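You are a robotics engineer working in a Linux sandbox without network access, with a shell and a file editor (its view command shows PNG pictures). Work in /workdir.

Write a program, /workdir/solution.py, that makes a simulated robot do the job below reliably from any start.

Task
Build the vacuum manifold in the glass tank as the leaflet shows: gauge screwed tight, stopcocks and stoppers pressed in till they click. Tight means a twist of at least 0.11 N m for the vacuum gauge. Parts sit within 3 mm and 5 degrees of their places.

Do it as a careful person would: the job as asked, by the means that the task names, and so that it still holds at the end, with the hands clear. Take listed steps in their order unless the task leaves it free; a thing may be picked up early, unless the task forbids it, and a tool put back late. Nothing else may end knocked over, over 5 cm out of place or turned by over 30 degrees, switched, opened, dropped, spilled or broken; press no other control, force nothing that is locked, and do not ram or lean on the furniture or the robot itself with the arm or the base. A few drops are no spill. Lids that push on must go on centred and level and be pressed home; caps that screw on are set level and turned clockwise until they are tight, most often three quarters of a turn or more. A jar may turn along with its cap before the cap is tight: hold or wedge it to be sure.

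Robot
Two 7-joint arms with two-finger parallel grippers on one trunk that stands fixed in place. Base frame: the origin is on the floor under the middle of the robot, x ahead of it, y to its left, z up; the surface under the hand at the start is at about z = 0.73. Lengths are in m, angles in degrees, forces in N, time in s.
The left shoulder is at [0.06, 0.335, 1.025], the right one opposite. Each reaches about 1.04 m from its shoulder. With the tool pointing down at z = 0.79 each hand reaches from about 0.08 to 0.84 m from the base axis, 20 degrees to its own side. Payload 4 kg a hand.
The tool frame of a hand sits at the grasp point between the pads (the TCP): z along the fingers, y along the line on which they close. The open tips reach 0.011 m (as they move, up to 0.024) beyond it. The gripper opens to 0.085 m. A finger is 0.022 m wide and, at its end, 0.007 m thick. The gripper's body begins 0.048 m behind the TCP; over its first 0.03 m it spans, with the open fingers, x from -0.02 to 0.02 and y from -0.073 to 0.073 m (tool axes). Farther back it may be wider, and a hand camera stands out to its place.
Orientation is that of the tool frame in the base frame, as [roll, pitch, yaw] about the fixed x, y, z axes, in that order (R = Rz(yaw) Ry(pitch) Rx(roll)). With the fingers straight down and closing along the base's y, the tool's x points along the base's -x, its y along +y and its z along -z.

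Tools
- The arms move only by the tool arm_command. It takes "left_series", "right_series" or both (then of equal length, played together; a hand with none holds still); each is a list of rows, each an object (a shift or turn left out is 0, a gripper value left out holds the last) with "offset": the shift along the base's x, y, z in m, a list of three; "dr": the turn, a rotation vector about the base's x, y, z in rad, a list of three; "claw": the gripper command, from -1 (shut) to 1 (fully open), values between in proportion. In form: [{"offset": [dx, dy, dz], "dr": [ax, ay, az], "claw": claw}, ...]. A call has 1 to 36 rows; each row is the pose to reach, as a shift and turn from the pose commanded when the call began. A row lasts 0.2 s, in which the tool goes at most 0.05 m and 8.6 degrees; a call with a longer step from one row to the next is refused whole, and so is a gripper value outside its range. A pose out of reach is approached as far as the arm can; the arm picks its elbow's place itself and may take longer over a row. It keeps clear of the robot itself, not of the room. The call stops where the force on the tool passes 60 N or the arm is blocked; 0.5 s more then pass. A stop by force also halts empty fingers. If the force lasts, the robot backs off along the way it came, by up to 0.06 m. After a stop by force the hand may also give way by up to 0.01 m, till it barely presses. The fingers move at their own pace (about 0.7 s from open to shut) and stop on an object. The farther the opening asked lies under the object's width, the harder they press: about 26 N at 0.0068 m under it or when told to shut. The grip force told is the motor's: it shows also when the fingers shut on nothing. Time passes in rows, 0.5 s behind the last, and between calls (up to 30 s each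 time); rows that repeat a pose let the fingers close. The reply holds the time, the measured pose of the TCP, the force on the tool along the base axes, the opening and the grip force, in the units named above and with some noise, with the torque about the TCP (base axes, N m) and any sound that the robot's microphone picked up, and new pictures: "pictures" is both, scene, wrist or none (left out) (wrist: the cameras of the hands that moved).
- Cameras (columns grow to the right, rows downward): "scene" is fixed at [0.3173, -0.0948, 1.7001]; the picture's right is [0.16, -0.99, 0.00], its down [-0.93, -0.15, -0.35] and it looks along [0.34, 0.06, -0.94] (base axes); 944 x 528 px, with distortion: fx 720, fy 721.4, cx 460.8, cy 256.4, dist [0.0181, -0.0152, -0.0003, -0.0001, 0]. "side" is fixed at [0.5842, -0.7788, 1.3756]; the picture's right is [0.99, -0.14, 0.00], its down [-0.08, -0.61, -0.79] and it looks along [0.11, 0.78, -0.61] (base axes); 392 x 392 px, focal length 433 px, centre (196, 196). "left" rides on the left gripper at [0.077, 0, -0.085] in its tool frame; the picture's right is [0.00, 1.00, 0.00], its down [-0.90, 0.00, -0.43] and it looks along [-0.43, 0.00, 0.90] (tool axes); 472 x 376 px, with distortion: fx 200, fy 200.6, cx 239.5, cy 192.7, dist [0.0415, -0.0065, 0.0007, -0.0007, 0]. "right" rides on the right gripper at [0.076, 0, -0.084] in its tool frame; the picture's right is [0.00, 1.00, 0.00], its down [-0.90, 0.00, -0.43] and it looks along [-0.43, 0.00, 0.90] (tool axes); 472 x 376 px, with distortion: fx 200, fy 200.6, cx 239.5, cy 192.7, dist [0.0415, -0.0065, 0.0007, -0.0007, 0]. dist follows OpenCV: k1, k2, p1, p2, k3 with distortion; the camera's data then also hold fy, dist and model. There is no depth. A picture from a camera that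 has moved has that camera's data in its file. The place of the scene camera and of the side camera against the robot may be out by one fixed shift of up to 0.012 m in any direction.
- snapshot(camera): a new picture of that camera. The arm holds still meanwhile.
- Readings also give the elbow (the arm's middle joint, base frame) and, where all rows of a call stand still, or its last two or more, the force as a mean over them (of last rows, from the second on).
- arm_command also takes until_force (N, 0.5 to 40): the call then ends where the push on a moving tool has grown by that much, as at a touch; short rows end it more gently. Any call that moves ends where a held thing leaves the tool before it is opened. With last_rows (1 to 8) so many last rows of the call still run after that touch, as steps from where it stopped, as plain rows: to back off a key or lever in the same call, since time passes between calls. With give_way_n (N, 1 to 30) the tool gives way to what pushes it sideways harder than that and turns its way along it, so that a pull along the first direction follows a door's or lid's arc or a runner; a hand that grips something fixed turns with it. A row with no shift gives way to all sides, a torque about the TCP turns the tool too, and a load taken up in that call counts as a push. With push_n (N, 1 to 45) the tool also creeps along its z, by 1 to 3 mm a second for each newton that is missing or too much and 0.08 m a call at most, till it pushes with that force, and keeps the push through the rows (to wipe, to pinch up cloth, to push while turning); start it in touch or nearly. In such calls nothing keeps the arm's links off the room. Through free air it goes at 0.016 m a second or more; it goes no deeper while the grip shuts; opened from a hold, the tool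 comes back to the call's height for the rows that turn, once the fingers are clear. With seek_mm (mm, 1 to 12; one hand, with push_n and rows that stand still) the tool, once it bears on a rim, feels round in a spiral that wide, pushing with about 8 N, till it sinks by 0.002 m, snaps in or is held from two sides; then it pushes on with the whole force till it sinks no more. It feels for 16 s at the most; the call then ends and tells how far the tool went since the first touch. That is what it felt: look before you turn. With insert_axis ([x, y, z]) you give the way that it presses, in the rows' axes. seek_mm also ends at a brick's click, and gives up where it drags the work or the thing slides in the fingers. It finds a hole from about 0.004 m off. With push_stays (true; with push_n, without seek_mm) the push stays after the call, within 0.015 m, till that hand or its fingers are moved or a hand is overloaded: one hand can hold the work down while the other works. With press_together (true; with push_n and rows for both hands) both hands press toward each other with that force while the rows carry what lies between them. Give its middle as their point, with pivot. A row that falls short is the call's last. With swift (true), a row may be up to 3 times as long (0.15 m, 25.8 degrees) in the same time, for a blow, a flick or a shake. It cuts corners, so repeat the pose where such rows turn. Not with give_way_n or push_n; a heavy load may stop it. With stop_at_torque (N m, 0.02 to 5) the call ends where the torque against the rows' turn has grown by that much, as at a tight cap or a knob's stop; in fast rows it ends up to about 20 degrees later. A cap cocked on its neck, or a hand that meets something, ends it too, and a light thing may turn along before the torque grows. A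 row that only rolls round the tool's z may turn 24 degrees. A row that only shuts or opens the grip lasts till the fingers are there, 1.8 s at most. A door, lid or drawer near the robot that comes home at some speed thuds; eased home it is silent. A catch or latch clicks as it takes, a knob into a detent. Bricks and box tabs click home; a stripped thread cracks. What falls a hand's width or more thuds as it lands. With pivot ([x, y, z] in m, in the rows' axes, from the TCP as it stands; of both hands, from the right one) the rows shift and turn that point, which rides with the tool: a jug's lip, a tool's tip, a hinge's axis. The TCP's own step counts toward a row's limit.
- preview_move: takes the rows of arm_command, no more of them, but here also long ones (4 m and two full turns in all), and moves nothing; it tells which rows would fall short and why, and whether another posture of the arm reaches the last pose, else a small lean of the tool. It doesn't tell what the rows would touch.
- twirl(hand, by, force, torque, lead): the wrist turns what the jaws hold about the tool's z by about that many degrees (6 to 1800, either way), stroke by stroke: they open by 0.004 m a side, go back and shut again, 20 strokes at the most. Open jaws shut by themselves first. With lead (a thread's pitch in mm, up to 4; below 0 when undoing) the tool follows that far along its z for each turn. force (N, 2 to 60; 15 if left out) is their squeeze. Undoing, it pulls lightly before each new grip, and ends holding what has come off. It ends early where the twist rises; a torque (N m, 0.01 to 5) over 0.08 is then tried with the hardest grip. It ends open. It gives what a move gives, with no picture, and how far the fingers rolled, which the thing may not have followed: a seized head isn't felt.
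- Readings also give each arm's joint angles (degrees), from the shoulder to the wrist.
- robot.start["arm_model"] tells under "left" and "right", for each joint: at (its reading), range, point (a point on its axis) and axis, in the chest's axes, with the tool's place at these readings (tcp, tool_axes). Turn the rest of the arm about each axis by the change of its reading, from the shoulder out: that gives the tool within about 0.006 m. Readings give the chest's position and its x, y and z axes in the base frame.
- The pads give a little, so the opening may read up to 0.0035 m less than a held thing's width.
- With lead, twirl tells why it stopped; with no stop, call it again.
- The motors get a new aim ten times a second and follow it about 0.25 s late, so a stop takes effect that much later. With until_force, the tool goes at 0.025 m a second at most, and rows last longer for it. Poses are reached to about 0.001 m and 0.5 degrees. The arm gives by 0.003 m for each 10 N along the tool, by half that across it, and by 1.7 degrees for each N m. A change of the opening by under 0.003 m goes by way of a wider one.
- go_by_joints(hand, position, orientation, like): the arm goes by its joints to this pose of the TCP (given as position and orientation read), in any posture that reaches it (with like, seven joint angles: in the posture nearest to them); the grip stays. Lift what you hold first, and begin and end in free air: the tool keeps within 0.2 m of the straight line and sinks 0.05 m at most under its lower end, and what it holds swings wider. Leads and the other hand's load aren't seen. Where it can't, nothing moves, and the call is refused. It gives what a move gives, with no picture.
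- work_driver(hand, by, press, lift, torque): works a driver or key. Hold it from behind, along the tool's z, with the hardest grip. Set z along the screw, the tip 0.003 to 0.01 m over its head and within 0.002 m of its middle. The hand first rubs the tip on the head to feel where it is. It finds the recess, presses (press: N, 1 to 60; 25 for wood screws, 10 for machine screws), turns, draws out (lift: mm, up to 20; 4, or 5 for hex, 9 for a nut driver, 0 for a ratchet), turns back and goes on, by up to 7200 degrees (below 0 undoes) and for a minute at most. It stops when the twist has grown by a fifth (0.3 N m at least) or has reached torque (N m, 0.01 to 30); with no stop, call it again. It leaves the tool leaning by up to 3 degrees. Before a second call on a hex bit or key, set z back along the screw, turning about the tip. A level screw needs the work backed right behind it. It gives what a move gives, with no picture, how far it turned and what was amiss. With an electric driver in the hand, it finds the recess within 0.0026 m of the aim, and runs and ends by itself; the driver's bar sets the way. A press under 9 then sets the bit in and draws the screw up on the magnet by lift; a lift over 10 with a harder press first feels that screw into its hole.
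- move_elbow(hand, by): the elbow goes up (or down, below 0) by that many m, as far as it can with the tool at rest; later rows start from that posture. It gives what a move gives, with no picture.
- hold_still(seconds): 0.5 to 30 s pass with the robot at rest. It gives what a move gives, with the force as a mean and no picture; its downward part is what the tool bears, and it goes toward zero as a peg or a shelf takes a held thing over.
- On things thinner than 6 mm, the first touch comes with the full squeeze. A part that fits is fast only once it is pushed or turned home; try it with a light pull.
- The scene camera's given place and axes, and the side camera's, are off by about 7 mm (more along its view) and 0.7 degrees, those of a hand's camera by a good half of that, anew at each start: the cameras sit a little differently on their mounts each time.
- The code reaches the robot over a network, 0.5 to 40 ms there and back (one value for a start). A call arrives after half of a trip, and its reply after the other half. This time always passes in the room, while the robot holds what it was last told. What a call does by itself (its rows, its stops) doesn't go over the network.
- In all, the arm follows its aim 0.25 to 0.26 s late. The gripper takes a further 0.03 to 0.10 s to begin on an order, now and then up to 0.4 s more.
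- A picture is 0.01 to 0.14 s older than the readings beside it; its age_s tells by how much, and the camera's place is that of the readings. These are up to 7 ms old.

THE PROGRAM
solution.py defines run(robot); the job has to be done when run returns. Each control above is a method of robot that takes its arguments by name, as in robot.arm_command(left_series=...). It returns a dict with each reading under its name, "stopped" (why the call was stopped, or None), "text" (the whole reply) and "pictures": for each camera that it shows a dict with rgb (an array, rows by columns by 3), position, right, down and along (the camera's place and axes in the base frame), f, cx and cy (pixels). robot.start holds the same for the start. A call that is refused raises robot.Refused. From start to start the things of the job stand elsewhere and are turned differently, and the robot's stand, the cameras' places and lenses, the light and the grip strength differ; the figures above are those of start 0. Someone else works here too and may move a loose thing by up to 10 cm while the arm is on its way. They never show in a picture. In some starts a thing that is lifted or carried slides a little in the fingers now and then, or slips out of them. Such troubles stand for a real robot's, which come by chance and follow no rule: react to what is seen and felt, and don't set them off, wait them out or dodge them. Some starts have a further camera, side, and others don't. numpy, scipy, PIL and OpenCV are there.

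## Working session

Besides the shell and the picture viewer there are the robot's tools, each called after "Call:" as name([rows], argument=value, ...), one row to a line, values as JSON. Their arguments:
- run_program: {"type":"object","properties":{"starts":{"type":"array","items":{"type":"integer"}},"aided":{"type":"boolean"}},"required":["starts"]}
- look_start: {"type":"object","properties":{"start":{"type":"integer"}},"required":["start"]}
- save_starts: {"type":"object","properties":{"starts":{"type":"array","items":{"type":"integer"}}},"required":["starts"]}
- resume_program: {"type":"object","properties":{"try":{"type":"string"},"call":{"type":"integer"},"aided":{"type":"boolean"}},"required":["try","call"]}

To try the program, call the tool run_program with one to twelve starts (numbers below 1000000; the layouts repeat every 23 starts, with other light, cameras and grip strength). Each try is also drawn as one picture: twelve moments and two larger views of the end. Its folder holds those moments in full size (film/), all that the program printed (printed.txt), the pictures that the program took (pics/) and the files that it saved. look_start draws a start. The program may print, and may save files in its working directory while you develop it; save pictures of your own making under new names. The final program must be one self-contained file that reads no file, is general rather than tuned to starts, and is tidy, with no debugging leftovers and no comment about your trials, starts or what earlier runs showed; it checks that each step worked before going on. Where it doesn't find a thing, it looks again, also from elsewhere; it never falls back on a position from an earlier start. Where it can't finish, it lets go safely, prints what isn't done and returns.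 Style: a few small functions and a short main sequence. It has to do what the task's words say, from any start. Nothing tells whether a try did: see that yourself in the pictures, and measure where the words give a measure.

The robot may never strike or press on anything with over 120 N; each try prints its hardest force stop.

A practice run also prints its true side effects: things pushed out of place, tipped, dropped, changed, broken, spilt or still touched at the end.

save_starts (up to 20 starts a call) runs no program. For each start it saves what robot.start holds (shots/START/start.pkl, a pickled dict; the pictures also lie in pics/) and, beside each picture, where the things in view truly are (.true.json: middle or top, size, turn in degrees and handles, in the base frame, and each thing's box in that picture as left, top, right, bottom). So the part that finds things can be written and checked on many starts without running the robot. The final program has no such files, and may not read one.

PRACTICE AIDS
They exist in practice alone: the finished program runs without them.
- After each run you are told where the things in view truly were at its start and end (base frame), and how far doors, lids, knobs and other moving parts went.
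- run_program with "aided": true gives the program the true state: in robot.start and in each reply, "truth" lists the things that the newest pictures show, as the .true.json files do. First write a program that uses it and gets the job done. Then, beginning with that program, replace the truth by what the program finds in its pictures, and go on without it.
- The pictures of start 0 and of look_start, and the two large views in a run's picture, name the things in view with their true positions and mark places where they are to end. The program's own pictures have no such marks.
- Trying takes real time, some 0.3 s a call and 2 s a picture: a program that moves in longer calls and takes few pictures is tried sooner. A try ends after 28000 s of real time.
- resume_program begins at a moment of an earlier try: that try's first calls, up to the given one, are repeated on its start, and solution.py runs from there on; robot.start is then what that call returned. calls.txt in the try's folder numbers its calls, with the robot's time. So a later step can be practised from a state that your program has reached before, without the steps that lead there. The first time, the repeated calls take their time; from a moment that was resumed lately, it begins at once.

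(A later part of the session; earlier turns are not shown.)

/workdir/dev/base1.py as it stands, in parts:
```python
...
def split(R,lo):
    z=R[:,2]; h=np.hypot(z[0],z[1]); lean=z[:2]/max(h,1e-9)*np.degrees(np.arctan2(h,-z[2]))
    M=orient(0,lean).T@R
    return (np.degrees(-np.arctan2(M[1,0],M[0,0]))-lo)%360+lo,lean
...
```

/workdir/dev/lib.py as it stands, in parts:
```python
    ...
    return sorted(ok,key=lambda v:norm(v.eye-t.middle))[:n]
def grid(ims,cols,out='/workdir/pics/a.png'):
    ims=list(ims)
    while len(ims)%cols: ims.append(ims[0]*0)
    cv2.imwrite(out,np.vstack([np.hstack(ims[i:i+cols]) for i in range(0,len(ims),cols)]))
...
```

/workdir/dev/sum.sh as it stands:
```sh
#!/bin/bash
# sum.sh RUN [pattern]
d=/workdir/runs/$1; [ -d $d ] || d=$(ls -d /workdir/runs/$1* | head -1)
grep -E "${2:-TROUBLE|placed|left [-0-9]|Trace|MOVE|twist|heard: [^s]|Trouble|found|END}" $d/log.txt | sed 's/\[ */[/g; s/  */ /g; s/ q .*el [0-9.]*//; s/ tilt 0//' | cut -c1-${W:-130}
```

Call:
run_program(starts=[78,90,74,57,60,72,64,58,89,56], aided=true)

```text
start 78: the program ran to its end; ended at 1119 s after 762 calls; force stops 0; side effects: none; picture: runs/047_start78/film.png
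truly, at the start (base frame, m): manifold tank middle [0.662, 0.027, 0.778], turned 70.0 degrees; collecting rack middle [0.486, 0.251, 0.77], turned -81.0 degrees; tank gasket middle [0.532, 0.042, 0.735], turned -90.0 degrees; manifold cover middle [0.52, -0.195, 0.739], turned -90.0 degrees; collecting tube middle [0.652, 0.306, 0.771], turned -90.0 degrees; orange cartridge middle [0.866, 0.323, 0.765], turned 76.0 degrees; collecting tube middle [0.652, 0.27, 0.771], turned -90.0 degrees; green cartridge middle [0.759, 0.199, 0.765], turned 73.0 degrees; collecting tube middle [0.652, 0.234, 0.771], turned -90.0 degrees; purple cartridge middle [0.577, 0.314, 0.765], turned -161.0 degrees; collecting tube middle [0.652, 0.198, 0.771], turned -90.0 degrees; yellow cartridge middle [0.758, 0.285, 0.765], turned -47.0 degrees; vacuum gauge middle [0.448, -0.059, 0.75], turned 85.0 degrees; stopcock middle [0.592, -0.126, 0.746], turned 52.0 degrees; cartridge stopper middle [0.533, 0.069, 0.739], turned 159.0 degrees; stopcock middle [0.46, -0.159, 0.746], turned -49.0 degrees
truly, at the end (base frame, m): manifold tank middle [0.662, 0.027, 0.778], turned 70.0 degrees; collecting rack middle [0.662, 0.028, 0.782], turned -111.0 degrees; tank gasket middle [0.662, 0.027, 0.825], turned -110.0 degrees; manifold cover middle [0.661, 0.027, 0.835], turned 69.0 degrees; collecting tube middle [0.648, -0.01, 0.783], turned -20.0 degrees; orange cartridge middle [0.636, -0.041, 0.893], turned 28.0 degrees; collecting tube middle [0.677, 0.065, 0.783], turned -21.0 degrees; green cartridge middle [0.648, -0.011, 0.893], turned -7.0 degrees; collecting tube middle [0.636, -0.041, 0.783], turned -110.0 degrees; purple cartridge middle [0.676, 0.065, 0.893], turned -46.0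 degrees; collecting tube middle [0.688, 0.096, 0.783], turned -110.0 degrees; yellow cartridge middle [0.687, 0.095, 0.893], turned -143.0 degrees; vacuum gauge middle [0.661, 0.027, 0.856], turned 157.0 degrees; stopcock middle [0.678, 0.064, 0.852], turned 68.0 degrees; cartridge stopper middle [0.648, -0.011, 0.931], turned -162.0 degrees; stopcock middle [0.65, -0.011, 0.852], turned 71.0 degrees
real 1189

start 90: the program ran to its end; ended at 1099 s after 661 calls; force stops 0; side effects: none; picture: runs/047_start90/film.png
truly, at the start (base frame, m): manifold tank middle [0.652, 0.117, 0.778], turned -90.0 degrees; collecting rack middle [0.513, 0.414, 0.77], turned 13.0 degrees; tank gasket middle [0.511, 0.111, 0.735], turned -89.0 degrees; manifold cover middle [0.512, -0.098, 0.739], turned -88.0 degrees; collecting tube middle [0.652, 0.406, 0.771], turned -90.0 degrees; orange cartridge middle [0.749, -0.002, 0.765], turned 89.0 degrees; collecting tube middle [0.652, 0.37, 0.771], turned -90.0 degrees; green cartridge middle [0.727, 0.182, 0.765], turned 79.0 degrees; collecting tube middle [0.652, 0.334, 0.771], turned -90.0 degrees; purple cartridge middle [0.51, 0.261, 0.765], turned 148.0 degrees; collecting tube middle [0.652, 0.298, 0.771], turned -90.0 degrees; yellow cartridge middle [0.792, 0.379, 0.765], turned 46.0 degrees; vacuum gauge middle [0.869, -0.15, 0.75], turned 13.0 degrees; stopcock middle [0.687, -0.207, 0.746], turned -95.0 degrees; cartridge stopper middle [0.504, 0.131, 0.739], turned -2.0 degrees; stopcock middle [0.451, -0.113, 0.746], turned 37.0 degrees
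truly, at the end (base frame, m): manifold tank middle [0.652, 0.117, 0.778], turned -90.0 degrees; collecting rack middle [0.652, 0.119, 0.782], turned 90.0 degrees; tank gasket middle [0.652, 0.117, 0.825], turned -90.0 degrees; manifold cover middle [0.652, 0.117, 0.835], turned -90.0 degrees; collecting tube middle [0.652, 0.159, 0.783], turned 0.0 degrees; orange cartridge middle [0.652, 0.19, 0.893], turned 44.0 degrees; collecting tube middle [0.653, 0.079, 0.783], turned 0.0 degrees; green cartridge middle [0.652, 0.157, 0.893], turned -10.0 degrees; collecting tube middle [0.653, 0.046, 0.783], turned 91.0 degrees; purple cartridge middle [0.653, 0.077, 0.893], turned 116.0 degrees; collecting tube middle [0.652, 0.192, 0.783], turned 90.0 degrees; yellow cartridge middle [0.653, 0.043, 0.893], turned -11.0 degrees; vacuum gauge middle [0.652, 0.117, 0.856], turned 28.0 degrees; stopcock middle [0.65, 0.044, 0.852], turned -91.0 degrees; cartridge stopper middle [0.652, 0.19, 0.931], turned 104.0 degrees; stopcock middle [0.649, 0.157, 0.852], turned -91.0 degrees
real 1122

start 74: the program ran to its end; ended at 1212 s after 761 calls; force stops 0; side effects: none; picture: runs/047_start74/film.png
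truly, at the start (base frame, m): manifold tank middle [0.705, 0.027, 0.778], turned -90.0 degrees; collecting rack middle [0.563, 0.248, 0.77], turned 75.0 degrees; tank gasket middle [0.554, 0.025, 0.735], turned -94.0 degrees; manifold cover middle [0.584, -0.183, 0.739], turned -90.0 degrees; collecting tube middle [0.723, 0.284, 0.771], turned -91.0 degrees; orange cartridge middle [0.644, 0.293, 0.765], turned 46.0 degrees; collecting tube middle [0.723, 0.248, 0.771], turned -91.0 degrees; green cartridge middle [0.809, 0.113, 0.765], turned 28.0 degrees; collecting tube middle [0.722, 0.212, 0.771], turned -91.0 degrees; purple cartridge middle [0.8, -0.062, 0.765], turned -9.0 degrees; collecting tube middle [0.722, 0.176, 0.771], turned -91.0 degrees; yellow cartridge middle [0.797, 0.361, 0.738], turned -5.0 degrees; vacuum gauge middle [0.605, -0.017, 0.75], turned 41.0 degrees; stopcock middle [0.69, -0.177, 0.753], turned -179.0 degrees; cartridge stopper middle [0.797, 0.047, 0.739], turned 137.0 degrees; stopcock middle [0.867, -0.245, 0.746], turned 57.0 degrees
truly, at the end (base frame, m): manifold tank middle [0.705, 0.027, 0.778], turned -90.0 degrees; collecting rack middle [0.707, 0.027, 0.782], turned -90.0 degrees; tank gasket middle [0.705, 0.027, 0.825], turned -90.0 degrees; manifold cover middle [0.705, 0.027, 0.835], turned -90.0 degrees; collecting tube middle [0.707, 0.1, 0.783], turned 89.0 degrees; orange cartridge middle [0.705, 0.1, 0.893], turned 166.0 degrees; collecting tube middle [0.706, -0.012, 0.783], turned -46.0 degrees; green cartridge middle [0.705, 0.067, 0.893], turned -32.0 degrees; collecting tube middle [0.707, 0.068, 0.783], turned -24.0 degrees; purple cartridge middle [0.705, -0.013, 0.893], turned 6.0 degrees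; collecting tube middle [0.707, -0.047, 0.783], turned -74.0 degrees; yellow cartridge middle [0.705, -0.046, 0.893], turned -48.0 degrees; vacuum gauge middle [0.705, 0.027, 0.856], turned 40.0 degrees; stopcock middle [0.702, -0.013, 0.852], turned -90.0 degrees; cartridge stopper middle [0.705, 0.067, 0.931], turned 32.0 degrees; stopcock middle [0.702, -0.046, 0.852], turned -89.0 degrees
real 1198

start 57: the program ran to its end; ended at 980 s after 587 calls; force stops 0; side effects: none; picture: runs/047_start57/film.png
truly, at the start (base frame, m): manifold tank middle [0.655, 0.027, 0.778], turned -90.0 degrees; collecting rack middle [0.498, 0.255, 0.77], turned 70.0 degrees; tank gasket middle [0.52, 0.027, 0.735], turned -90.0 degrees; manifold cover middle [0.506, -0.186, 0.739], turned -90.0 degrees; collecting tube middle [0.639, 0.322, 0.771], turned -88.0 degrees; orange cartridge middle [0.762, 0.303, 0.765], turned -59.0 degrees; collecting tube middle [0.641, 0.286, 0.771], turned -88.0 degrees; green cartridge middle [0.604, 0.166, 0.765], turned -79.0 degrees; collecting tube middle [0.642, 0.25, 0.771], turned -88.0 degrees; purple cartridge middle [0.75, 0.027, 0.765], turned 18.0 degrees; collecting tube middle [0.643, 0.214, 0.771], turned -88.0 degrees; yellow cartridge middle [0.58, 0.108, 0.765], turned 53.0 degrees; vacuum gauge middle [0.75, -0.057, 0.75], turned -75.0 degrees; stopcock middle [0.438, -0.08, 0.746], turned -52.0 degrees; cartridge stopper middle [0.755, 0.102, 0.739], turned -150.0 degrees; stopcock middle [0.571, -0.209, 0.746], turned -27.0 degrees
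truly, at the end (base frame, m): manifold tank middle [0.655, 0.027, 0.778], turned -90.0 degrees; collecting rack middle [0.655, 0.026, 0.782], turned -89.0 degrees; tank gasket middle [0.655, 0.027, 0.825], turned -90.0 degrees; manifold cover middle [0.655, 0.026, 0.835], turned 89.0 degrees; collecting tube middle [0.656, -0.047, 0.783], turned 90.0 degrees; orange cartridge middle [0.656, 0.1, 0.893], turned -60.0 degrees; collecting tube middle [0.654, 0.066, 0.783], turned 0.0 degrees; green cartridge middle [0.656, 0.067, 0.893], turned -95.0 degrees; collecting tube middle [0.655, -0.015, 0.783], turned -178.0 degrees; purple cartridge middle [0.654, -0.014, 0.893], turned -58.0 degrees; collecting tube middle [0.654, 0.099, 0.783], turned -89.0 degrees; yellow cartridge middle [0.654, -0.047, 0.893], turned 172.0 degrees; vacuum gauge middle [0.655, 0.026, 0.856], turned -61.0 degrees; stopcock middle [0.653, 0.099, 0.852], turned -91.0 degrees; cartridge stopper middle [0.656, 0.1, 0.931], turned 118.0 degrees; stopcock middle [0.652, -0.014, 0.852], turned -90.0 degrees
real 1059

start 60: the program ran to its end; ended at 1209 s after 750 calls; force stops 0; side effects: none; picture: runs/047_start60/film.png
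truly, at the start (base frame, m): manifold tank middle [0.656, -0.022, 0.778], turned -90.0 degrees; collecting rack middle [0.488, 0.203, 0.77], turned -86.0 degrees; tank gasket middle [0.52, -0.023, 0.735], turned -90.0 degrees; manifold cover middle [0.543, -0.305, 0.739], turned -114.0 degrees; collecting tube middle [0.668, 0.239, 0.771], turned -91.0 degrees; orange cartridge middle [0.604, 0.136, 0.765], turned 143.0 degrees; collecting tube middle [0.667, 0.203, 0.771], turned -91.0 degrees; green cartridge middle [0.561, 0.128, 0.765], turned -36.0 degrees; collecting tube middle [0.666, 0.167, 0.771], turned -91.0 degrees; purple cartridge middle [0.752, 0.006, 0.765], turned 99.0 degrees; collecting tube middle [0.665, 0.131, 0.771], turned -91.0 degrees; yellow cartridge middle [0.576, 0.031, 0.765], turned -145.0 degrees; vacuum gauge middle [0.803, -0.318, 0.75], turned -107.0 degrees; stopcock middle [0.78, -0.264, 0.746], turned 28.0 degrees; cartridge stopper middle [0.46, -0.133, 0.739], turned 64.0 degrees; stopcock middle [0.765, -0.214, 0.736], turned 66.0 degrees
truly, at the end (base frame, m): manifold tank middle [0.656, -0.022, 0.778], turned -90.0 degrees; collecting rack middle [0.656, -0.022, 0.782], turned 89.0 degrees; tank gasket middle [0.656, -0.022, 0.825], turned 89.0 degrees; manifold cover middle [0.655, -0.022, 0.835], turned 89.0 degrees; collecting tube middle [0.655, -0.062, 0.783], turned 178.0 degrees; orange cartridge middle [0.656, 0.051, 0.893], turned 97.0 degrees; collecting tube middle [0.657, 0.019, 0.783], turned 179.0 degrees; green cartridge middle [0.656, 0.018, 0.893], turned 23.0 degrees; collecting tube middle [0.657, 0.051, 0.783], turned 89.0 degrees; purple cartridge middle [0.655, -0.062, 0.893], turned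 7.0 degrees; collecting tube middle [0.655, -0.095, 0.783], turned -46.0 degrees; yellow cartridge middle [0.654, -0.095, 0.893], turned 124.0 degrees; vacuum gauge middle [0.655, -0.022, 0.856], turned -60.0 degrees; stopcock middle [0.652, -0.062, 0.852], turned -91.0 degrees; cartridge stopper middle [0.656, 0.051, 0.931], turned 153.0 degrees; stopcock middle [0.651, -0.095, 0.852], turned -90.0 degrees
real 1227

start 72: the program ran to its end; ended at 1076 s after 647 calls; force stops 0; side effects: none; picture: runs/047_start72/film.png
truly, at the start (base frame, m): manifold tank middle [0.662, 0.069, 0.778], turned -52.0 degrees; collecting rack middle [0.403, 0.112, 0.77], turned 82.0 degrees; tank gasket middle [0.566, -0.011, 0.735], turned -39.0 degrees; manifold cover middle [0.718, -0.194, 0.739], turned -45.0 degrees; collecting tube middle [0.462, 0.245, 0.771], turned -46.0 degrees; orange cartridge middle [0.529, 0.337, 0.765], turned 175.0 degrees; collecting tube middle [0.487, 0.219, 0.771], turned -46.0 degrees; green cartridge middle [0.46, 0.326, 0.765], turned -144.0 degrees; collecting tube middle [0.512, 0.193, 0.771], turned -46.0 degrees; purple cartridge middle [0.595, 0.39, 0.765], turned 104.0 degrees; collecting tube middle [0.537, 0.167, 0.771], turned -46.0 degrees; yellow cartridge middle [0.669, 0.19, 0.765], turned 122.0 degrees; vacuum gauge middle [0.816, -0.183, 0.75], turned -136.0 degrees; stopcock middle [0.855, 0.02, 0.746], turned -153.0 degrees; cartridge stopper middle [0.542, -0.14, 0.739], turned 7.0 degrees; stopcock middle [0.51, -0.087, 0.746], turned -155.0 degrees
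truly, at the end (base frame, m): manifold tank middle [0.662, 0.069, 0.778], turned -52.0 degrees; collecting rack middle [0.661, 0.069, 0.782], turned -53.0 degrees; tank gasket middle [0.662, 0.069, 0.825], turned -52.0 degrees; manifold cover middle [0.661, 0.069, 0.835], turned -52.0 degrees; collecting tube middle [0.616, 0.127, 0.783], turned -53.0 degrees; orange cartridge middle [0.617, 0.126, 0.893], turned -90.0 degrees; collecting tube middle [0.636, 0.1, 0.783], turned -76.0 degrees; green cartridge middle [0.637, 0.1, 0.893], turned -145.0 degrees; collecting tube middle [0.705, 0.01, 0.783], turned -37.0 degrees; purple cartridge middle [0.686, 0.037, 0.893], turned 141.0 degrees; collecting tube middle [0.685, 0.037, 0.783], turned -73.0 degrees; yellow cartridge middle [0.706, 0.011, 0.893], turned 158.0 degrees; vacuum gauge middle [0.661, 0.069, 0.856], turned -111.0 degrees; stopcock middle [0.684, 0.035, 0.852], turned -52.0 degrees; cartridge stopper middle [0.617, 0.126, 0.931], turned 165.0 degrees; stopcock middle [0.615, 0.125, 0.852], turned -50.0 degrees
real 1104

start 64: the program ran to its end; ended at 1460 s after 907 calls; force stops 0; side effects: none; picture: runs/047_start64/film.png
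truly, at the start (base frame, m): manifold tank middle [0.667, 0.011, 0.778], turned -90.0 degrees; collecting rack middle [0.519, 0.235, 0.77], turned -106.0 degrees; tank gasket middle [0.511, 0.035, 0.735], turned -90.0 degrees; manifold cover middle [0.494, -0.238, 0.739], turned -110.0 degrees; collecting tube middle [0.644, 0.269, 0.771], turned -71.0 degrees; orange cartridge middle [0.723, 0.361, 0.765], turned 91.0 degrees; collecting tube middle [0.655, 0.235, 0.771], turned -71.0 degrees; green cartridge middle [0.434, 0.215, 0.765], turned -116.0 degrees; collecting tube middle [0.667, 0.201, 0.771], turned -71.0 degrees; purple cartridge middle [0.84, 0.328, 0.765], turned -73.0 degrees; collecting tube middle [0.679, 0.167, 0.771], turned -71.0 degrees; yellow cartridge middle [0.547, 0.352, 0.765], turned 107.0 degrees; vacuum gauge middle [0.736, -0.285, 0.75], turned 3.0 degrees; stopcock middle [0.487, -0.103, 0.746], turned -62.0 degrees; cartridge stopper middle [0.598, -0.239, 0.739], turned 178.0 degrees; stopcock middle [0.451, -0.013, 0.746], turned -99.0 degrees
truly, at the end (base frame, m): manifold tank middle [0.667, 0.011, 0.778], turned -90.0 degrees; collecting rack middle [0.667, 0.011, 0.782], turned 90.0 degrees; tank gasket middle [0.667, 0.011, 0.825], turned 90.0 degrees; manifold cover middle [0.667, 0.011, 0.835], turned -90.0 degrees; collecting tube middle [0.667, -0.029, 0.783], turned -179.0 degrees; orange cartridge middle [0.668, 0.084, 0.893], turned 30.0 degrees; collecting tube middle [0.667, 0.051, 0.783], turned 180.0 degrees; green cartridge middle [0.668, 0.051, 0.893], turned -57.0 degrees; collecting tube middle [0.667, 0.084, 0.783], turned 90.0 degrees; purple cartridge middle [0.667, -0.029, 0.893], turned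 -90.0 degrees; collecting tube middle [0.668, -0.063, 0.783], turned -90.0 degrees; yellow cartridge middle [0.667, -0.062, 0.893], turned -14.0 degrees; vacuum gauge middle [0.667, 0.011, 0.856], turned 55.0 degrees; stopcock middle [0.665, 0.051, 0.852], turned -89.0 degrees; cartridge stopper middle [0.667, -0.029, 0.931], turned -153.0 degrees; stopcock middle [0.665, 0.084, 0.852], turned -91.0 degrees
real 1402

start 58: the program ran to its end; ended at 1148 s after 711 calls; force stops 0; side effects: none; picture: runs/047_start58/film.png
truly, at the start (base frame, m): manifold tank middle [0.633, 0.034, 0.778], turned 85.0 degrees; collecting rack middle [0.522, 0.273, 0.77], turned 91.0 degrees; tank gasket middle [0.52, 0.027, 0.735], turned -90.0 degrees; manifold cover middle [0.524, -0.256, 0.739], turned -59.0 degrees; collecting tube middle [0.652, 0.306, 0.771], turned -90.0 degrees; orange cartridge middle [0.588, 0.232, 0.765], turned 91.0 degrees; collecting tube middle [0.652, 0.27, 0.771], turned -90.0 degrees; green cartridge middle [0.835, 0.284, 0.765], turned 32.0 degrees; collecting tube middle [0.652, 0.234, 0.771], turned -90.0 degrees; purple cartridge middle [0.455, 0.278, 0.765], turned -41.0 degrees; collecting tube middle [0.652, 0.198, 0.771], turned -90.0 degrees; yellow cartridge middle [0.739, 0.148, 0.765], turned 12.0 degrees; vacuum gauge middle [0.841, -0.236, 0.75], turned -1.0 degrees; stopcock middle [0.728, -0.086, 0.746], turned -135.0 degrees; cartridge stopper middle [0.454, -0.044, 0.739], turned 119.0 degrees; stopcock middle [0.461, 0.027, 0.746], turned -167.0 degrees
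truly, at the end (base frame, m): manifold tank middle [0.633, 0.034, 0.778], turned 85.0 degrees; collecting rack middle [0.632, 0.033, 0.782], turned 85.0 degrees; tank gasket middle [0.632, 0.035, 0.825], turned -95.0 degrees; manifold cover middle [0.632, 0.035, 0.835], turned -96.0 degrees; collecting tube middle [0.639, 0.105, 0.783], turned -95.0 degrees; orange cartridge middle [0.625, -0.037, 0.893], turned -154.0 degrees; collecting tube middle [0.635, 0.073, 0.783], turned -5.0 degrees; green cartridge middle [0.628, -0.005, 0.893], turned -48.0 degrees; collecting tube middle [0.628, -0.007, 0.783], turned -6.0 degrees; purple cartridge middle [0.636, 0.075, 0.893], turned 45.0 degrees; collecting tube middle [0.625, -0.04, 0.783], turned -95.0 degrees; yellow cartridge middle [0.64, 0.108, 0.893], turned 96.0 degrees; vacuum gauge middle [0.632, 0.035, 0.856], turned -52.0 degrees; stopcock middle [0.642, 0.108, 0.852], turned 85.0 degrees; cartridge stopper middle [0.625, -0.037, 0.931], turned -141.0 degrees; stopcock middle [0.628, -0.038, 0.852], turned 84.0 degrees
real 1170

start 89: the program ran to its end; ended at 1244 s after 774 calls; force stops 0; side effects: none; picture: runs/047_start89/film.png
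truly, at the start (base frame, m): manifold tank middle [0.656, -0.013, 0.778], turned -45.0 degrees; collecting rack middle [0.398, 0.034, 0.77], turned 152.0 degrees; tank gasket middle [0.552, -0.123, 0.735], turned -41.0 degrees; manifold cover middle [0.726, -0.31, 0.739], turned 151.0 degrees; collecting tube middle [0.457, 0.182, 0.771], turned -45.0 degrees; orange cartridge middle [0.443, 0.216, 0.765], turned 61.0 degrees; collecting tube middle [0.482, 0.157, 0.771], turned -45.0 degrees; green cartridge middle [0.672, 0.114, 0.765], turned 83.0 degrees; collecting tube middle [0.508, 0.132, 0.771], turned -45.0 degrees; purple cartridge middle [0.431, 0.118, 0.765], turned 52.0 degrees; collecting tube middle [0.533, 0.106, 0.771], turned -45.0 degrees; yellow cartridge middle [0.593, 0.27, 0.765], turned -98.0 degrees; vacuum gauge middle [0.625, -0.115, 0.75], turned -159.0 degrees; stopcock middle [0.951, -0.085, 0.746], turned 28.0 degrees; cartridge stopper middle [0.479, 0.073, 0.739], turned 133.0 degrees; stopcock middle [0.71, 0.086, 0.746], turned -147.0 degrees
truly, at the end (base frame, m): manifold tank middle [0.656, -0.013, 0.778], turned -45.0 degrees; collecting rack middle [0.657, -0.013, 0.782], turned 135.0 degrees; tank gasket middle [0.656, -0.013, 0.825], turned 135.0 degrees; manifold cover middle [0.656, -0.013, 0.835], turned -46.0 degrees; collecting tube middle [0.686, -0.042, 0.783], turned 66.0 degrees; orange cartridge middle [0.605, 0.039, 0.893], turned -166.0 degrees; collecting tube middle [0.628, 0.015, 0.783], turned -157.0 degrees; green cartridge middle [0.628, 0.016, 0.893], turned -172.0 degrees; collecting tube middle [0.605, 0.038, 0.783], turned -45.0 degrees; purple cartridge middle [0.684, -0.041, 0.893], turned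 20.0 degrees; collecting tube middle [0.709, -0.065, 0.783], turned 156.0 degrees; yellow cartridge middle [0.707, -0.065, 0.893], turned -98.0 degrees; vacuum gauge middle [0.656, -0.013, 0.856], turned -108.0 degrees; stopcock middle [0.705, -0.067, 0.852], turned -45.0 degrees; cartridge stopper middle [0.628, 0.016, 0.931], turned -138.0 degrees; stopcock middle [0.626, 0.014, 0.852], turned -45.0 degrees
real 1222

start 56: the program ran to its end; ended at 1028 s after 659 calls; force stops 0; side effects: none; picture: runs/047_start56/film.png
truly, at the start (base frame, m): manifold tank middle [0.621, 0.089, 0.778], turned 87.0 degrees; collecting rack middle [0.519, 0.336, 0.77], turned -167.0 degrees; tank gasket middle [0.522, 0.073, 0.735], turned -91.0 degrees; manifold cover middle [0.52, -0.145, 0.739], turned -90.0 degrees; collecting tube middle [0.657, 0.367, 0.771], turned -93.0 degrees; orange cartridge middle [0.5, 0.244, 0.765], turned 98.0 degrees; collecting tube middle [0.656, 0.331, 0.771], turned -93.0 degrees; green cartridge middle [0.752, 0.067, 0.765], turned -131.0 degrees; collecting tube middle [0.654, 0.295, 0.771], turned -93.0 degrees; purple cartridge middle [0.734, 0.185, 0.765], turned -158.0 degrees; collecting tube middle [0.652, 0.259, 0.771], turned -93.0 degrees; yellow cartridge middle [0.817, 0.34, 0.765], turned -101.0 degrees; vacuum gauge middle [0.721, 0.128, 0.75], turned -133.0 degrees; stopcock middle [0.452, -0.02, 0.746], turned -161.0 degrees; cartridge stopper middle [0.453, -0.116, 0.739], turned -110.0 degrees; stopcock middle [0.583, -0.097, 0.746], turned 157.0 degrees
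truly, at the end (base frame, m): manifold tank middle [0.621, 0.089, 0.778], turned 87.0 degrees; collecting rack middle [0.622, 0.088, 0.782], turned -93.0 degrees; tank gasket middle [0.622, 0.089, 0.825], turned -93.0 degrees; manifold cover middle [0.622, 0.089, 0.835], turned -93.0 degrees; collecting tube middle [0.624, 0.128, 0.783], turned -3.0 degrees; orange cartridge middle [0.618, 0.016, 0.893], turned -176.0 degrees; collecting tube middle [0.62, 0.048, 0.783], turned -21.0 degrees; green cartridge middle [0.619, 0.049, 0.893], turned 154.0 degrees; collecting tube middle [0.626, 0.161, 0.783], turned -93.0 degrees; purple cartridge middle [0.624, 0.129, 0.893], turned -70.0 degrees; collecting tube middle [0.618, 0.015, 0.783], turned -93.0 degrees; yellow cartridge middle [0.625, 0.162, 0.893], turned -179.0 degrees; vacuum gauge middle [0.622, 0.089, 0.856], turned -151.0 degrees; stopcock middle [0.62, 0.016, 0.852], turned 87.0 degrees; cartridge stopper middle [0.618, 0.016, 0.931], turned -22.0 degrees; stopcock middle [0.622, 0.049, 0.852], turned 86.0 degrees
real 1101
```

```bash
pkill -f 'sleep 20' ; pkill -f mem.log; sort -k2 -n /tmp/mem.log | tail -2; cd /workdir/dev; for n in 78 90 74 57 60 72 64 58 89 56; do echo "=== $n snaps $(grep -o 'heard:.*' ../runs/047_start$n/log.txt | grep -o snap | wc -l) pops $(grep -o 'heard:.*' ../runs/047_start$n/log.txt | grep -o pop | wc -l) $(grep 'peak MB' ../runs/047_start$n/log.txt | cut -d' ' -f3-) $(grep twist ../runs/047_start$n/log.txt | tail -1 | cut -d' ' -f3-)"; W=150 bash sum.sh 047_start$n 'TROUBLE|Trace|heard: [^s]|PINCH|TAKEN|dab [5-9]|dab 1[01]|stopper.* 1[78][0-9] 0\.'; cat ../runs/047_start$n/printed.txt | grep -v real; done
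```

```text
00:55:25 3220 763 7.29 14 14 14 340 333 14 329 14 349 14 337 14 14 334 324 14 330 14 342 14 351
00:54:25 3221 763 10.28 14 14 14 340 333 14 329 14 349 14 337 14 14 333 324 14 330 14 342 14 351
=== 78 snaps 10 pops 2 peak MB ['358', '293']    twist 0.41
[369 609] l arm 2 p [675.3 64.4 885.3] w 14.7 F [0.7, 0.1, 1.0] Mz -0.03 heard: pop
[413 666] dab 5 [1.2 -1.7 -0. ] [-0.1 -0.1 0. ]
[418 672] dab 6 [0.4 -1.4 -0.2] [-0.1 -0.1 -0.5]
[423 678] dab 7 [1.4 0. 0.1] [0.2 0.2 0. ]
[425 680] dab 8 [-1.5 -2.4 -0.1] [-0.4 -0.2 0. ]
[430 686] dab 9 [-0.8 -0.8 -0.1] [0.2 0.2 0. ]
[434 690] dab 10 [-0.2 1.3 -1.5] [-0.3 0.3 0. ]
[436 693] dab 11 [1.5 -0.8 -0.4] [0.2 -0.2 0.1]
[437 695] TROUBLE the stopcock did not go in
[463 726] dab 5 [0.5 0.1 -0. ] [0.1 -0. 0.1]
[467 731] dab 6 [-1.3 1.1 -0.6] [0.1 0.1 0.1]
[472 737] dab 7 [-0.1 -0.4 -0. ] [0.1 0.3 -0. ]
[477 743] dab 8 [-0.6 0.9 -3.6] [-0.4 0. -0. ]
[516 796] dab 5 [0.3 -1.8 0. ] [0.2 -0.1 -0.2]
[520 800] dab 6 [-0.2 -0.9 -0.1] [0.2 -0.1 0.3]
[525 806] dab 7 [-1.3 -0.5 -0. ] [-0.3 -0.1 0.3]
[528 810] dab 8 [1.4 -0.2 -0.4] [0.2 -0.1 -0.2]
[530 813] dab 9 [0.2 0.3 -1.4] [-0.3 0. -0.2]
[535 818] dab 10 [-0.3 1.2 -0.4] [0.1 -0.1 0.1]
[537 821] dab 11 [0.4 -0.2 -0.6] [-0.1 -0. 0.1]
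[538 822] TROUBLE the orange did not go in
[560 848] dab 5 [0.5 0.1 -0.1] [-0. -0.2 0.2]
[562 851] dab 6 [-0.8 -0.1 0.2] [-0. 0.3 -0.3]
[567 856] dab 7 [0.8 -1.1 -0. ] [-0. 0.3 0.2]
[569 860] dab 8 [1.4 1. -3.9] [0. 0. 0.1]
[606 907] l arm 9 until_force=2.5 p [648.8 -8. 943.2] w 19.2 F [-0.2, 0.5, -0.3] Mz 0.01 heard: pop
=== 90 snaps 9 pops 1 peak MB ['408', '275']    twist 0.36
[56 82] found stopper [557.3 -133. 739.3] 180 0.62 None T?
[68 130] found stopper [556.9 -133.1 739.3] 180 0.58 [-0.4 0.1 0. ] T?
[381 664] r arm 2 p [652.8 39.8 883.8] w 14.7 F [-0.8, 0.3, 0.7] Mz 0.01 heard: pop
[438 746] dab 5 [0.1 0.8 -0.5] [0.2 0.1 0.1]
[443 751] dab 6 [-1.1 -1.3 0.2] [-0.1 0.1 0. ]
[445 754] dab 7 [1.4 0.4 -1.3] [0.2 -0.3 -0.4]
[448 758] dab 8 [-1.4 -0.7 -0.1] [0.1 -0. -0.2]
[453 763] dab 9 [1.4 -1.6 -0.1] [-0.1 0.1 0.1]
[455 766] dab 10 [-0.6 1.4 -0.1] [0.3 -0.3 -0.4]
[459 771] dab 11 [1. 0.4 -0.8] [0.3 -0.2 -0.4]
[460 772] TROUBLE the green did not go in
=== 74 snaps 10 pops 2 peak MB ['345', '281']    twist 0.47
[95 177] MOVE yellow [796.3 360.5 738.6] 91 leftPINCH62 7.2 lean 96 open 73 84 to (None, array([468.7, 303.9, 741. ]), 91)
[506 827] r arm 2 p [704. -49.4 885.4] w 15.2 F [0.9, 0.1, 1.5] Mz 0.02 heard: pop
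[531 865] l arm 9 until_force=2.5 p [703.6 100.5 942.7] w 19.5 F [0.2, 0.5, -0.5] Mz 0.01 heard: pop
[594 957] TROUBLE the yellow stands a little otherwise than planned for
[635 1014] dab 5 [-1. 0.4 -0.6] [0.2 0.3 0.2]
[640 1020] dab 6 [0.1 1.3 0.1] [0.1 -0.4 -0.1]
[642 1023] dab 7 [1.3 -0.8 0.2] [-0.2 0.1 -0. ]
[644 1026] dab 8 [-0.8 -0.9 -0.8] [0.2 0. -0.1]
[646 1029] dab 9 [-0.8 -0.8 -4.2] [-0. -0.2 0.1]
=== 57 snaps 10 pops 2 peak MB ['348', '251']    twist 0.42
[66 126] hold stopper 0.49 slid 0.75 2.3 TAKEN change [1.8 -0. -0.3] [0. 9.9 -0. ] was T[-0.5 0.2 0.1] tilt 2 is T[-0.7 0.2 -0.3] tilt 2
[365 635] hold stopcock 0.31 slid 0.61 1.1 TAKEN change [0.1 0. -1.1] [0. 0.2 -0. ] was T? is T?
[380 658] r arm 5 p [654.6 -46.3 885. ] w 15.0 F [0.2, -0.4, 0.2] Mz 0.01 heard: pop
[391 673] r arm 2 p [654.3 -46.1 885.3] w 14.6 F [0.5, -0.1, -0.6] Mz -0.01 heard: pop
=== 60 snaps 9 pops 1 peak MB ['337', '273']    twist 0.23
[110 206] MOVE stopcock [766.2 -211.5 737.6] 90 rightPINCH23 15.2 lean 101 open 34 45 to (None, array([454.8, -313.5, 737.3]), 90)
[491 838] hold stopcock 0.37 slid 0.73 4.3 TAKEN change [-3.9 0.2 1.6] [-0.6 -9.7 -0.7] was T[-0.9 1. 1.2] tilt 7 dyaw -5.2 is T[-1.8 2. 0.2] tilt 7 d
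[547 916] l arm 8 until_force=2.5 p [655.8 51.3 944.9] w 17.9 F [0.0, -0.4, -1.0] Mz 0.01 heard: pop stopped in row 7 (left hand): the force on the to
=== 72 snaps 8 pops 0 peak MB ['395', '295']    twist 0.35
[389 697] hold stopcock 0.39 slid 0.68 1.3 TAKEN change [-0. -0. 1.3] [0. 0.2 -0. ] was T[-0.1 -0.7 0.1] tilt 1 dyaw 0.4 is T[-0.2 -0.6 1.4] tilt 1 dy
[415 738] TROUBLE the stopcock stands a little otherwise than planned for
=== 64 snaps 9 pops 1 peak MB ['385', '252']    twist 0.43
[283 475] TROUBLE the gauge slipped in the fingers
[324 538] hold gauge 0.22 slid 0.69 6.1 TAKEN change [1.5 -0. 5.7] [-0. 10.3 0. ] was T[-0.4 -1.7 0.8] tilt 2 is T[-0.4 -3.7 3.2] tilt 2
[626 1020] dab 5 [0.5 -0.7 -0.4] [0. 0. 0.]
[628 1023] dab 6 [-1. -0.3 -0.6] [0.1 -0. 0.1]
[630 1026] dab 7 [-0.9 0.9 -0.6] [0.1 -0. 0.1]
[635 1032] dab 8 [-0.2 -2. -0.7] [0.1 0. 0.1]
[640 1038] dab 9 [1.7 -0.4 -0.7] [0.1 -0. 0.1]
[645 1043] dab 10 [1.3 -1.6 -0.5] [0.1 -0. 0.1]
[649 1049] dab 11 [0.4 0.1 -0.6] [0.1 -0. 0.1]
[650 1051] TROUBLE the purple did not go in
[700 1122] hold stopper 0.15 slid 0.78 2.7 TAKEN change [0.1 0. 2.7] [-0. -0. 0.] was T? is T?
[767 1230] TROUBLE the fingers did not shut on the stopper as they should
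[804 1291] r arm 17 p [524.6 -48.9 905.6] w 0.1 F [0.5, -0.5, 1.8] Mz -0.02 heard: thud stopped in row 13 (right hand): the held thing left the tool; 
[804 1291] TROUBLE the stopper slipped in the fingers
[804 1291] TROUBLE the stopper slipped in the fingers
[816 1301] found stopper [500.8 -38.8 739.3] 180 0.62 [-31.5 -0.6 -136.9] T?
[828 1314] found stopper [501.2 -39.4 739.3] 180 0.63 [0.4 -0.6 0. ] T?
[842 1346] hold stopper 0.26 slid 0.61 4.2 TAKEN change [-3. 0. -2.1] [0. 17. 0.] was T? is T?
[878 1414] r arm 5 until_force=2.5 p [667.3 -79.8 950.2] w 17.7 F [-0.4, 0.5, 1.0] Mz -0.02 heard: pop stopped in row 5 (right hand): the force on the
=== 58 snaps 8 pops 0 peak MB ['375', '267']    twist 0.37
[595 961] TROUBLE the stopper was not where it had been
=== 89 snaps 11 pops 3 peak MB ['390', '286']    twist 0.23
[73 132] MOVE stopper [796. -34.4 739.3] 0 rightPINCH20 22.8 lean 19 open 42 42 to (None, array([415.1, -56.6, 730. ]), 0)
[216 365] r arm 6 until_force=7 p [551.1 -122. 769.9] w 82.5 F [0.1, 0.5, 0.4] Mz 0.0 heard: thud
[217 365] TROUBLE the gauge was not where it had been
[430 756] r arm 2 p [606.3 39.4 884.1] w 14.8 F [-0.1, 0.4, 1.8] Mz 0.04 heard: pop
[466 813] l arm 2 p [629.5 15.7 884. ] w 14.9 F [-0.1, 0.6, 0.3] Mz -0.01 heard: pop
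[535 906] r arm 2 p [683.2 -39.1 884.6] w 14.9 F [-0.6, -0.1, -0.2] Mz 0.01 heard: pop
=== 56 snaps 9 pops 1 peak MB ['342', '277']    twist 0.35
[177 288] TROUBLE the gasket was not where it had been
[442 723] hold green 0.34 slid 0.69 2.3 TAKEN change [0.2 -0.1 -2.2] [-0. 0. -0.] was T[-0.3 0.7 2.9] tilt 1 is T[-0.3 0.6 0.6] tilt 1
[473 760] dab 5 [-2. 1.1 -0. ] [-0.2 0. 0.1]
[477 765] dab 6 [0.6 0. -0.6] [-0.2 0.1 0.1]
[479 767] dab 7 [-1. 0.6 -0. ] [-0.2 0.1 0.1]
[484 773] l arm 9 until_force=2.5 p [620.9 50.9 943.6] w 18.1 F [-0.7, 0.6, -0.3] Mz 0.03 heard: pop stopped in row 7 (left hand): the force on the to
[484 773] dab 8 [0.6 -0.8 -0.4] [0.3 0.1 0.1]
[489 778] dab 9 [-0.8 -1.4 -0. ] [-0.2 0. 0.1]
[491 781] dab 10 [0.5 0.8 -1.3] [0.2 -0. 0.1]
[495 785] dab 11 [1.8 0.8 -0.1] [-0. 0.1 0.2]
[496 787] TROUBLE the green did not go in
[570 888] hold stopper 0.48 slid 0.73 1.8 TAKEN change [-0.1 0. 1.7] [-0. -0.2 0. ] was T[-0.4 -0.7 -0.8] tilt 1 is T[-0.3 -0.7 0.9] tilt 1
```

```bash
cd /workdir/dev; cat > ends.py <<'EOF'
"""ends.py BATCH: the finished manifold in the last full-size film frame of each try"""
import sys,glob,re,cv2,numpy as np,os
ims=[]
for r in sorted(glob.glob(f'/workdir/runs/{sys.argv[1]}_start*'),key=lambda r:int(r.split('start')[1])):
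    fs=sorted(glob.glob(r+'/pics/*_left.png')+glob.glob(r+'/pics/*_right.png'),key=lambda f:int(os.path.basename(f).split('_')[0]))
    if not fs: continue
    im=cv2.resize(cv2.imread(fs[-1]),(400,319),interpolation=cv2.INTER_AREA); cv2.putText(im,r.split('start')[1],(5,22),0,0.8,(0,255,255),2); ims.append(im)
while len(ims)%4: ims.append(ims[0]*0)
cv2.imwrite('/workdir/pics/a.png',np.vstack([np.hstack(ims[i:i+4]) for i in range(0,len(ims),4)]))
EOF
ls ../runs/047_start56/film ../runs/047_start56/pics | head -24; python3 ends.py 047; awk -F'[][ ]' '($2>=211 && $2<=240)' ../runs/047_start89/log.txt | grep -v snap | cut -c1-170
```

```text
../runs/047_start56/film:
00_0s.png
01_34s.png
02_66s.png
03_135s.png
04_192s.png
05_239s.png
06_336s.png
07_421s.png
08_576s.png
09_793s.png
10_879s.png
11_1028s.png

../runs/047_start56/pics:
000_left.json
000_left.png
000_right.json
000_right.png
000_scene.json
000_scene.png
000_side.json
000_side.png
004_left.json
[211 355]    r arm 1 p [684.7 -42.7 846.5] w 38.6 F [-0.1, 0.6, -0.1] Mz 0.0
[212 357]    r arm 6 p [684.2 -42.4 903.2] w 38.6 F [-0.5, 0.3, 0.3] Mz 0.0
[212 357] CHECKPOINT 212
[213 357] MOVE gasket [ 551.5 -123.   735.5] 0 right 1.4 lean 0 open 82 82 to seat
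[214 360]    r arm 12 p [ 552.8 -123.8  859.4] w 82.5 F [0.1, 0.0, -0.1] Mz 0.03 q [ 18  40  -6  83   5  55 -68] el 1.35
[215 360]    seen * gasket 0.79 was 0.87 [-0.2 -0.1  0. ] -0.0 T[ 0.7  0.1 -0.5] tilt 0 dyaw 0.3
[216 365]    r arm 6 until_force=7 p [ 551.1 -122.   769.9] w 82.5 F [0.1, 0.5, 0.4] Mz 0.0 heard: thud
[217 365]    seen * gasket 0.84 was 0.87 [ 0.3 -0.2  0. ] 0.1 T[ 0.4  0.3 -0.5] tilt 0 dyaw 0.2
[217 365]    seen  gauge 0.15 was 0.67 [ 3.1 -0.2  0. ] 0.0 T?
[217 365] TROUBLE the gauge was not where it had been
[219 367]    r arm 7 p [ 559.1 -103.9  863. ] w 82.5 F [-0.5, 0.7, 0.2] Mz 0.01
[222 369]    r arm 7 p [ 611.2 -174.1  868.8] w 82.5 F [0.4, 0.5, -0.1] Mz -0.01
[225 372]    r arm 10 p [628.3 -91.3 880.8] w 82.5 F [-0.4, 0.6, 1.2] Mz -0.01 q [  3  58 -49  59  41  78  29] el 1.25
[228 375]    r arm 14 p [639.4 -72.6 881.5] w 82.5 F [0.7, 0.3, 0.5] Mz 0.03 q [ 12  55 -29  53  24  76 -63] el 1.26
[229 375]    found gauge [ 657.3 -130.5  748.4] 90 0.65 [13.5 -7.4 18.6] T[-0.3  0.5  0.6] tilt 90
[231 380]    r arm 7 p [ 639.5 -149.4  842.4] w 82.5 F [-1.1, -0.3, -0.2] Mz -0.02
[234 384]    r arm 15 p [ 649.9 -143.2  855.2] w 82.5 F [-0.1, -0.7, 0.2] Mz 0.0 q [ -1  52 -48  85  67  57  55] el 1.29
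[237 389]    r arm 23 p [ 638.  -155.9  857.8] w 82.5 F [0.1, 0.2, -0.8] Mz -0.01 q [-12  53 -37  73   9  54 -57] el 1.28
[240 391]    r arm 8 p [ 636.9 -133.7  854.1] w 82.5 F [-0.5, 0.0, -0.1] Mz -0.01
```

View /workdir/pics/a.png

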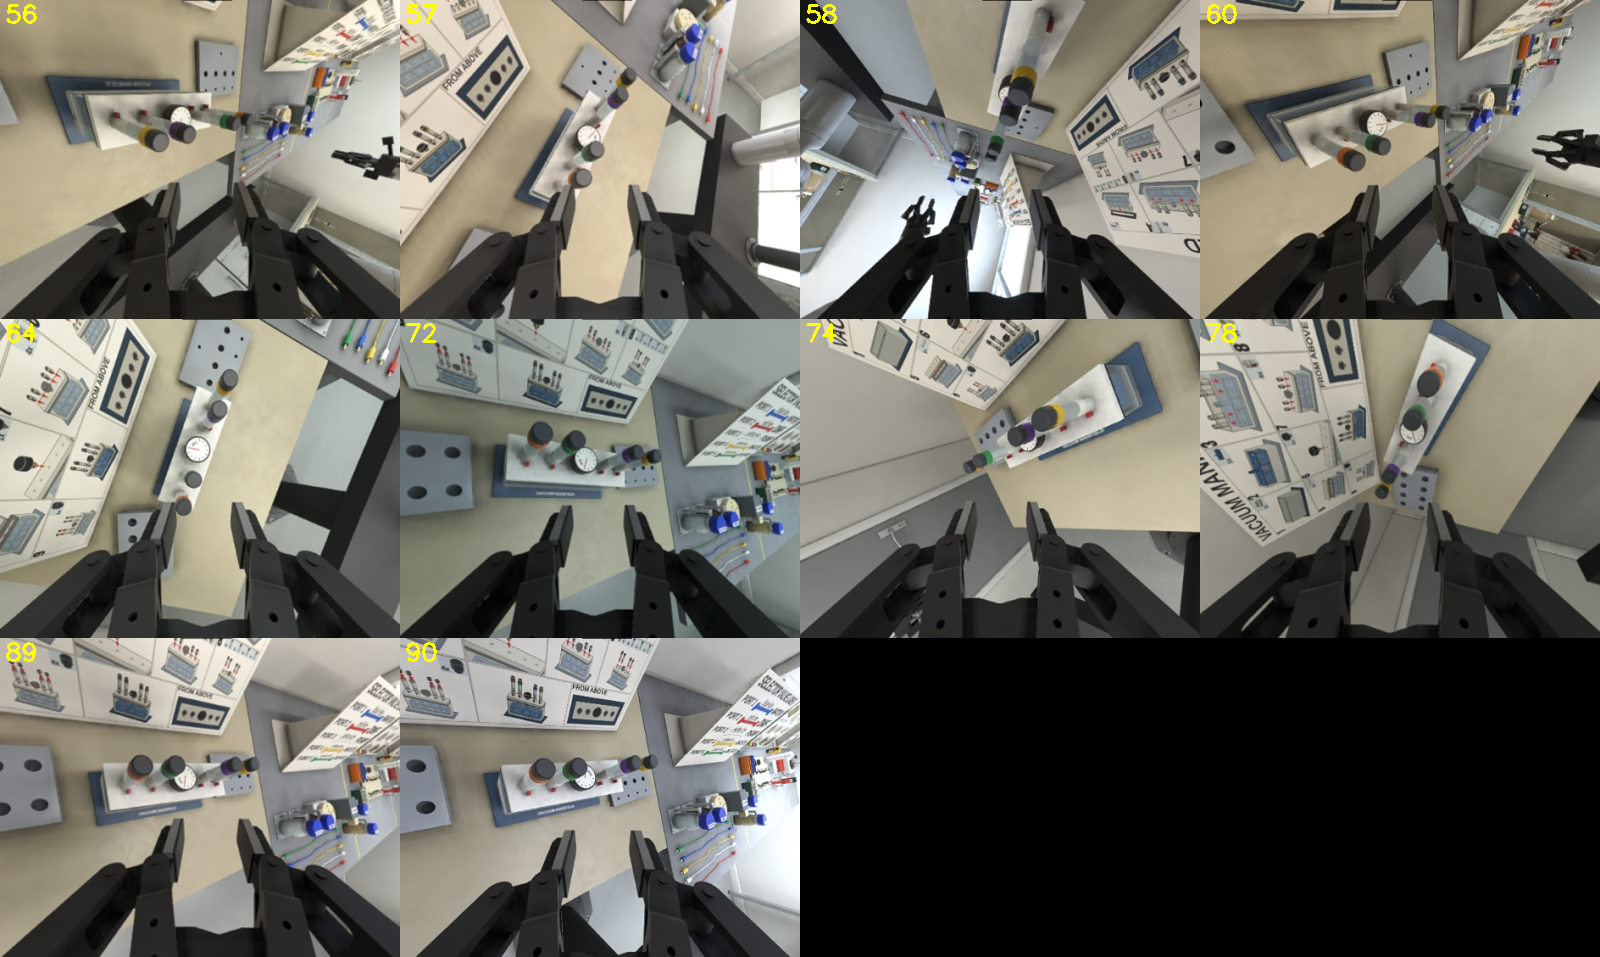

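```bash
cd /workdir/runs/047_start89; grep -n "gauge" log.txt | head -12 | cut -c1-170; awk -F'[][ ]' '($2>=196 && $2<=211)' log.txt | grep -v snap | cut -c1-170
```

```text
65:[56 78]    found gauge [ 625.4 -115.3  750. ] 0 0.67 None T[-0.4  0.3  0. ] tilt 0
285:[217 365]    seen  gauge 0.15 was 0.67 [ 3.1 -0.2  0. ] 0.0 T?
286:[217 365] TROUBLE the gauge was not where it had been
295:[229 375]    found gauge [ 657.3 -130.5  748.4] 90 0.65 [13.5 -7.4 18.6] T[-0.3  0.5  0.6] tilt 90
304:[241 391]    found gauge [ 657.4 -130.1  748.8] 91 0.63 [0.1 0.4 0.5] T[-0.4  0.1  0.2] tilt 90
374:[292 486] MOVE gauge [ 657.4 -130.1  748.8] 91 right 15.2 lean 90 open 48.7 59.7 to (None, array([491. , -31.2, 748.8]), 90)
377:[294 499]    seen * gauge 0.81 was 0.63 [-0.1  0.  -0.1] -0.1 T[-0.3  0.2  0.4] tilt 90
380:[296 503]    seen * gauge 0.77 was 0.63 [-0.2  0.3 -0.5] 0.2 T[-0.1 -0.2  0.8] tilt 90
390:[305 515]    hold gauge 0.73 change [-0.2  0.  -0.3] [ 0.  -0.2  0. ] was T[-0.2  0.   1.3] tilt 89 is T[-0.  -0.1  1. ] tilt 89
393:[307 520]    hold gauge 0.72 change [-0.   0.  -0.1] [-0.  -0.1  0. ] was T[0.4 0.3 0.2] tilt 89 is T[0.4 0.3 0.1] tilt 89
395:[308 521]    aim gauge [491.  -31.2 748.8] 0
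414:[330 561]    found gauge [513.9 -39.4 748.8] 91 0.65 [8.3 7.4 0.2] T[0.1 0.4 0.2] tilt 90
[196 334]    r arm 4 until_force=4 p [457.2 182.6 822.7] w 38.5 F [-0.4, -0.6, -0.2] Mz -0.02
[197 335]    r arm 1 p [457.2 182.6 822.8] w 16.0 F [-0.5, -0.3, 0.6] Mz -0.01
[198 337]    r arm 5 p [457.1 181.8 866.5] w 16.0 F [-0.2, -1.1, 0.5] Mz -0.01
[199 341]    r arm 18 p [681.8 -43.  926.8] w 15.3 F [0.2, -0.4, 0.2] Mz -0.01 q [ 20  62 -21  25  19  92  14] el 1.22
[200 341]    hold tube 0.58 change [ 0.2  0.1 -0. ] [0.  0.1 0. ] was T[ 0.1  0.  -0. ] tilt 0 is T[ 0.  0. -0.] tilt 0
[200 341]    seen * rack 0.6 was 0.79 [-0.2 -0.4  0. ] 0.4 T[ 0.1 -0.2  0.2] tilt 0 dyaw 0.3
[201 343]    r arm 3 until_force=7 p [684.6 -42.5 908.9] w 15.3 F [0.1, 0.5, -0.2] Mz 0.01
[202 343]    hold tube 0.64 change [0.4 0.1 0. ] [0.  0.3 0. ] was T[ 0.3 -0.5  0.9] tilt 0 is T[ 0.1 -0.5  0.9] tilt 0
[202 343]    seen * rack 0.66 was 0.79 [ 0.2 -0.   0. ] 0.0 T[-0.1 -0.1  0.2] tilt 0 dyaw 0.3
[203 345]    r arm 3 until_force=7 p [684.9 -41.9 883.8] w 15.3 F [-0.7, 0.9, -0.1] Mz 0.01
[203 345]    aim tube [685.3 -42.3 746. ] 0
[204 346]    r arm 2 until_force=7 p [685.4 -43.1 879.7] w 15.3 F [0.0, 0.5, -0.1] Mz 0.04
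[205 347]    r arm 2 p [685.3 -42.9 880.1] w 15.3 F [0.1, 0.5, -0.8] Mz 0.01
[206 348]    r arm 2 p [685.1 -41.7 879.6] w 15.3 F [-0.4, -0.1, -0.3] Mz -0.02
[207 349]    r arm 2 p [685.6 -42.5 881.1] w 15.3 F [0.4, -0.4, 1.3] Mz 0.0
[208 351]    r arm 9 until_force=2.5 p [685.  -42.5 872.9] w 15.3 F [-0.6, -0.3, -0.6] Mz -0.04 q [ 19  64 -23  32  20  85  13] el 1.21
[208 351]    dab 0 [-0.5 -0.3 -4.4] [0.2 0.2 0.1]
[209 353]    r arm 6 until_force=2.5 p [684.8 -42.  850.2] w 15.3 F [-0.4, 0.2, 0.2] Mz 0.01
[210 354]    r arm 5 until_force=2.5 p [684.8 -42.8 846.6] w 15.3 F [0.4, -0.5, 0.4] Mz 0.0
[210 354]    left 0.3 off [-0.4 -0.5] 0
[211 355]    r arm 1 p [684.7 -42.7 846.5] w 38.6 F [-0.1, 0.6, -0.1] Mz 0.0
```

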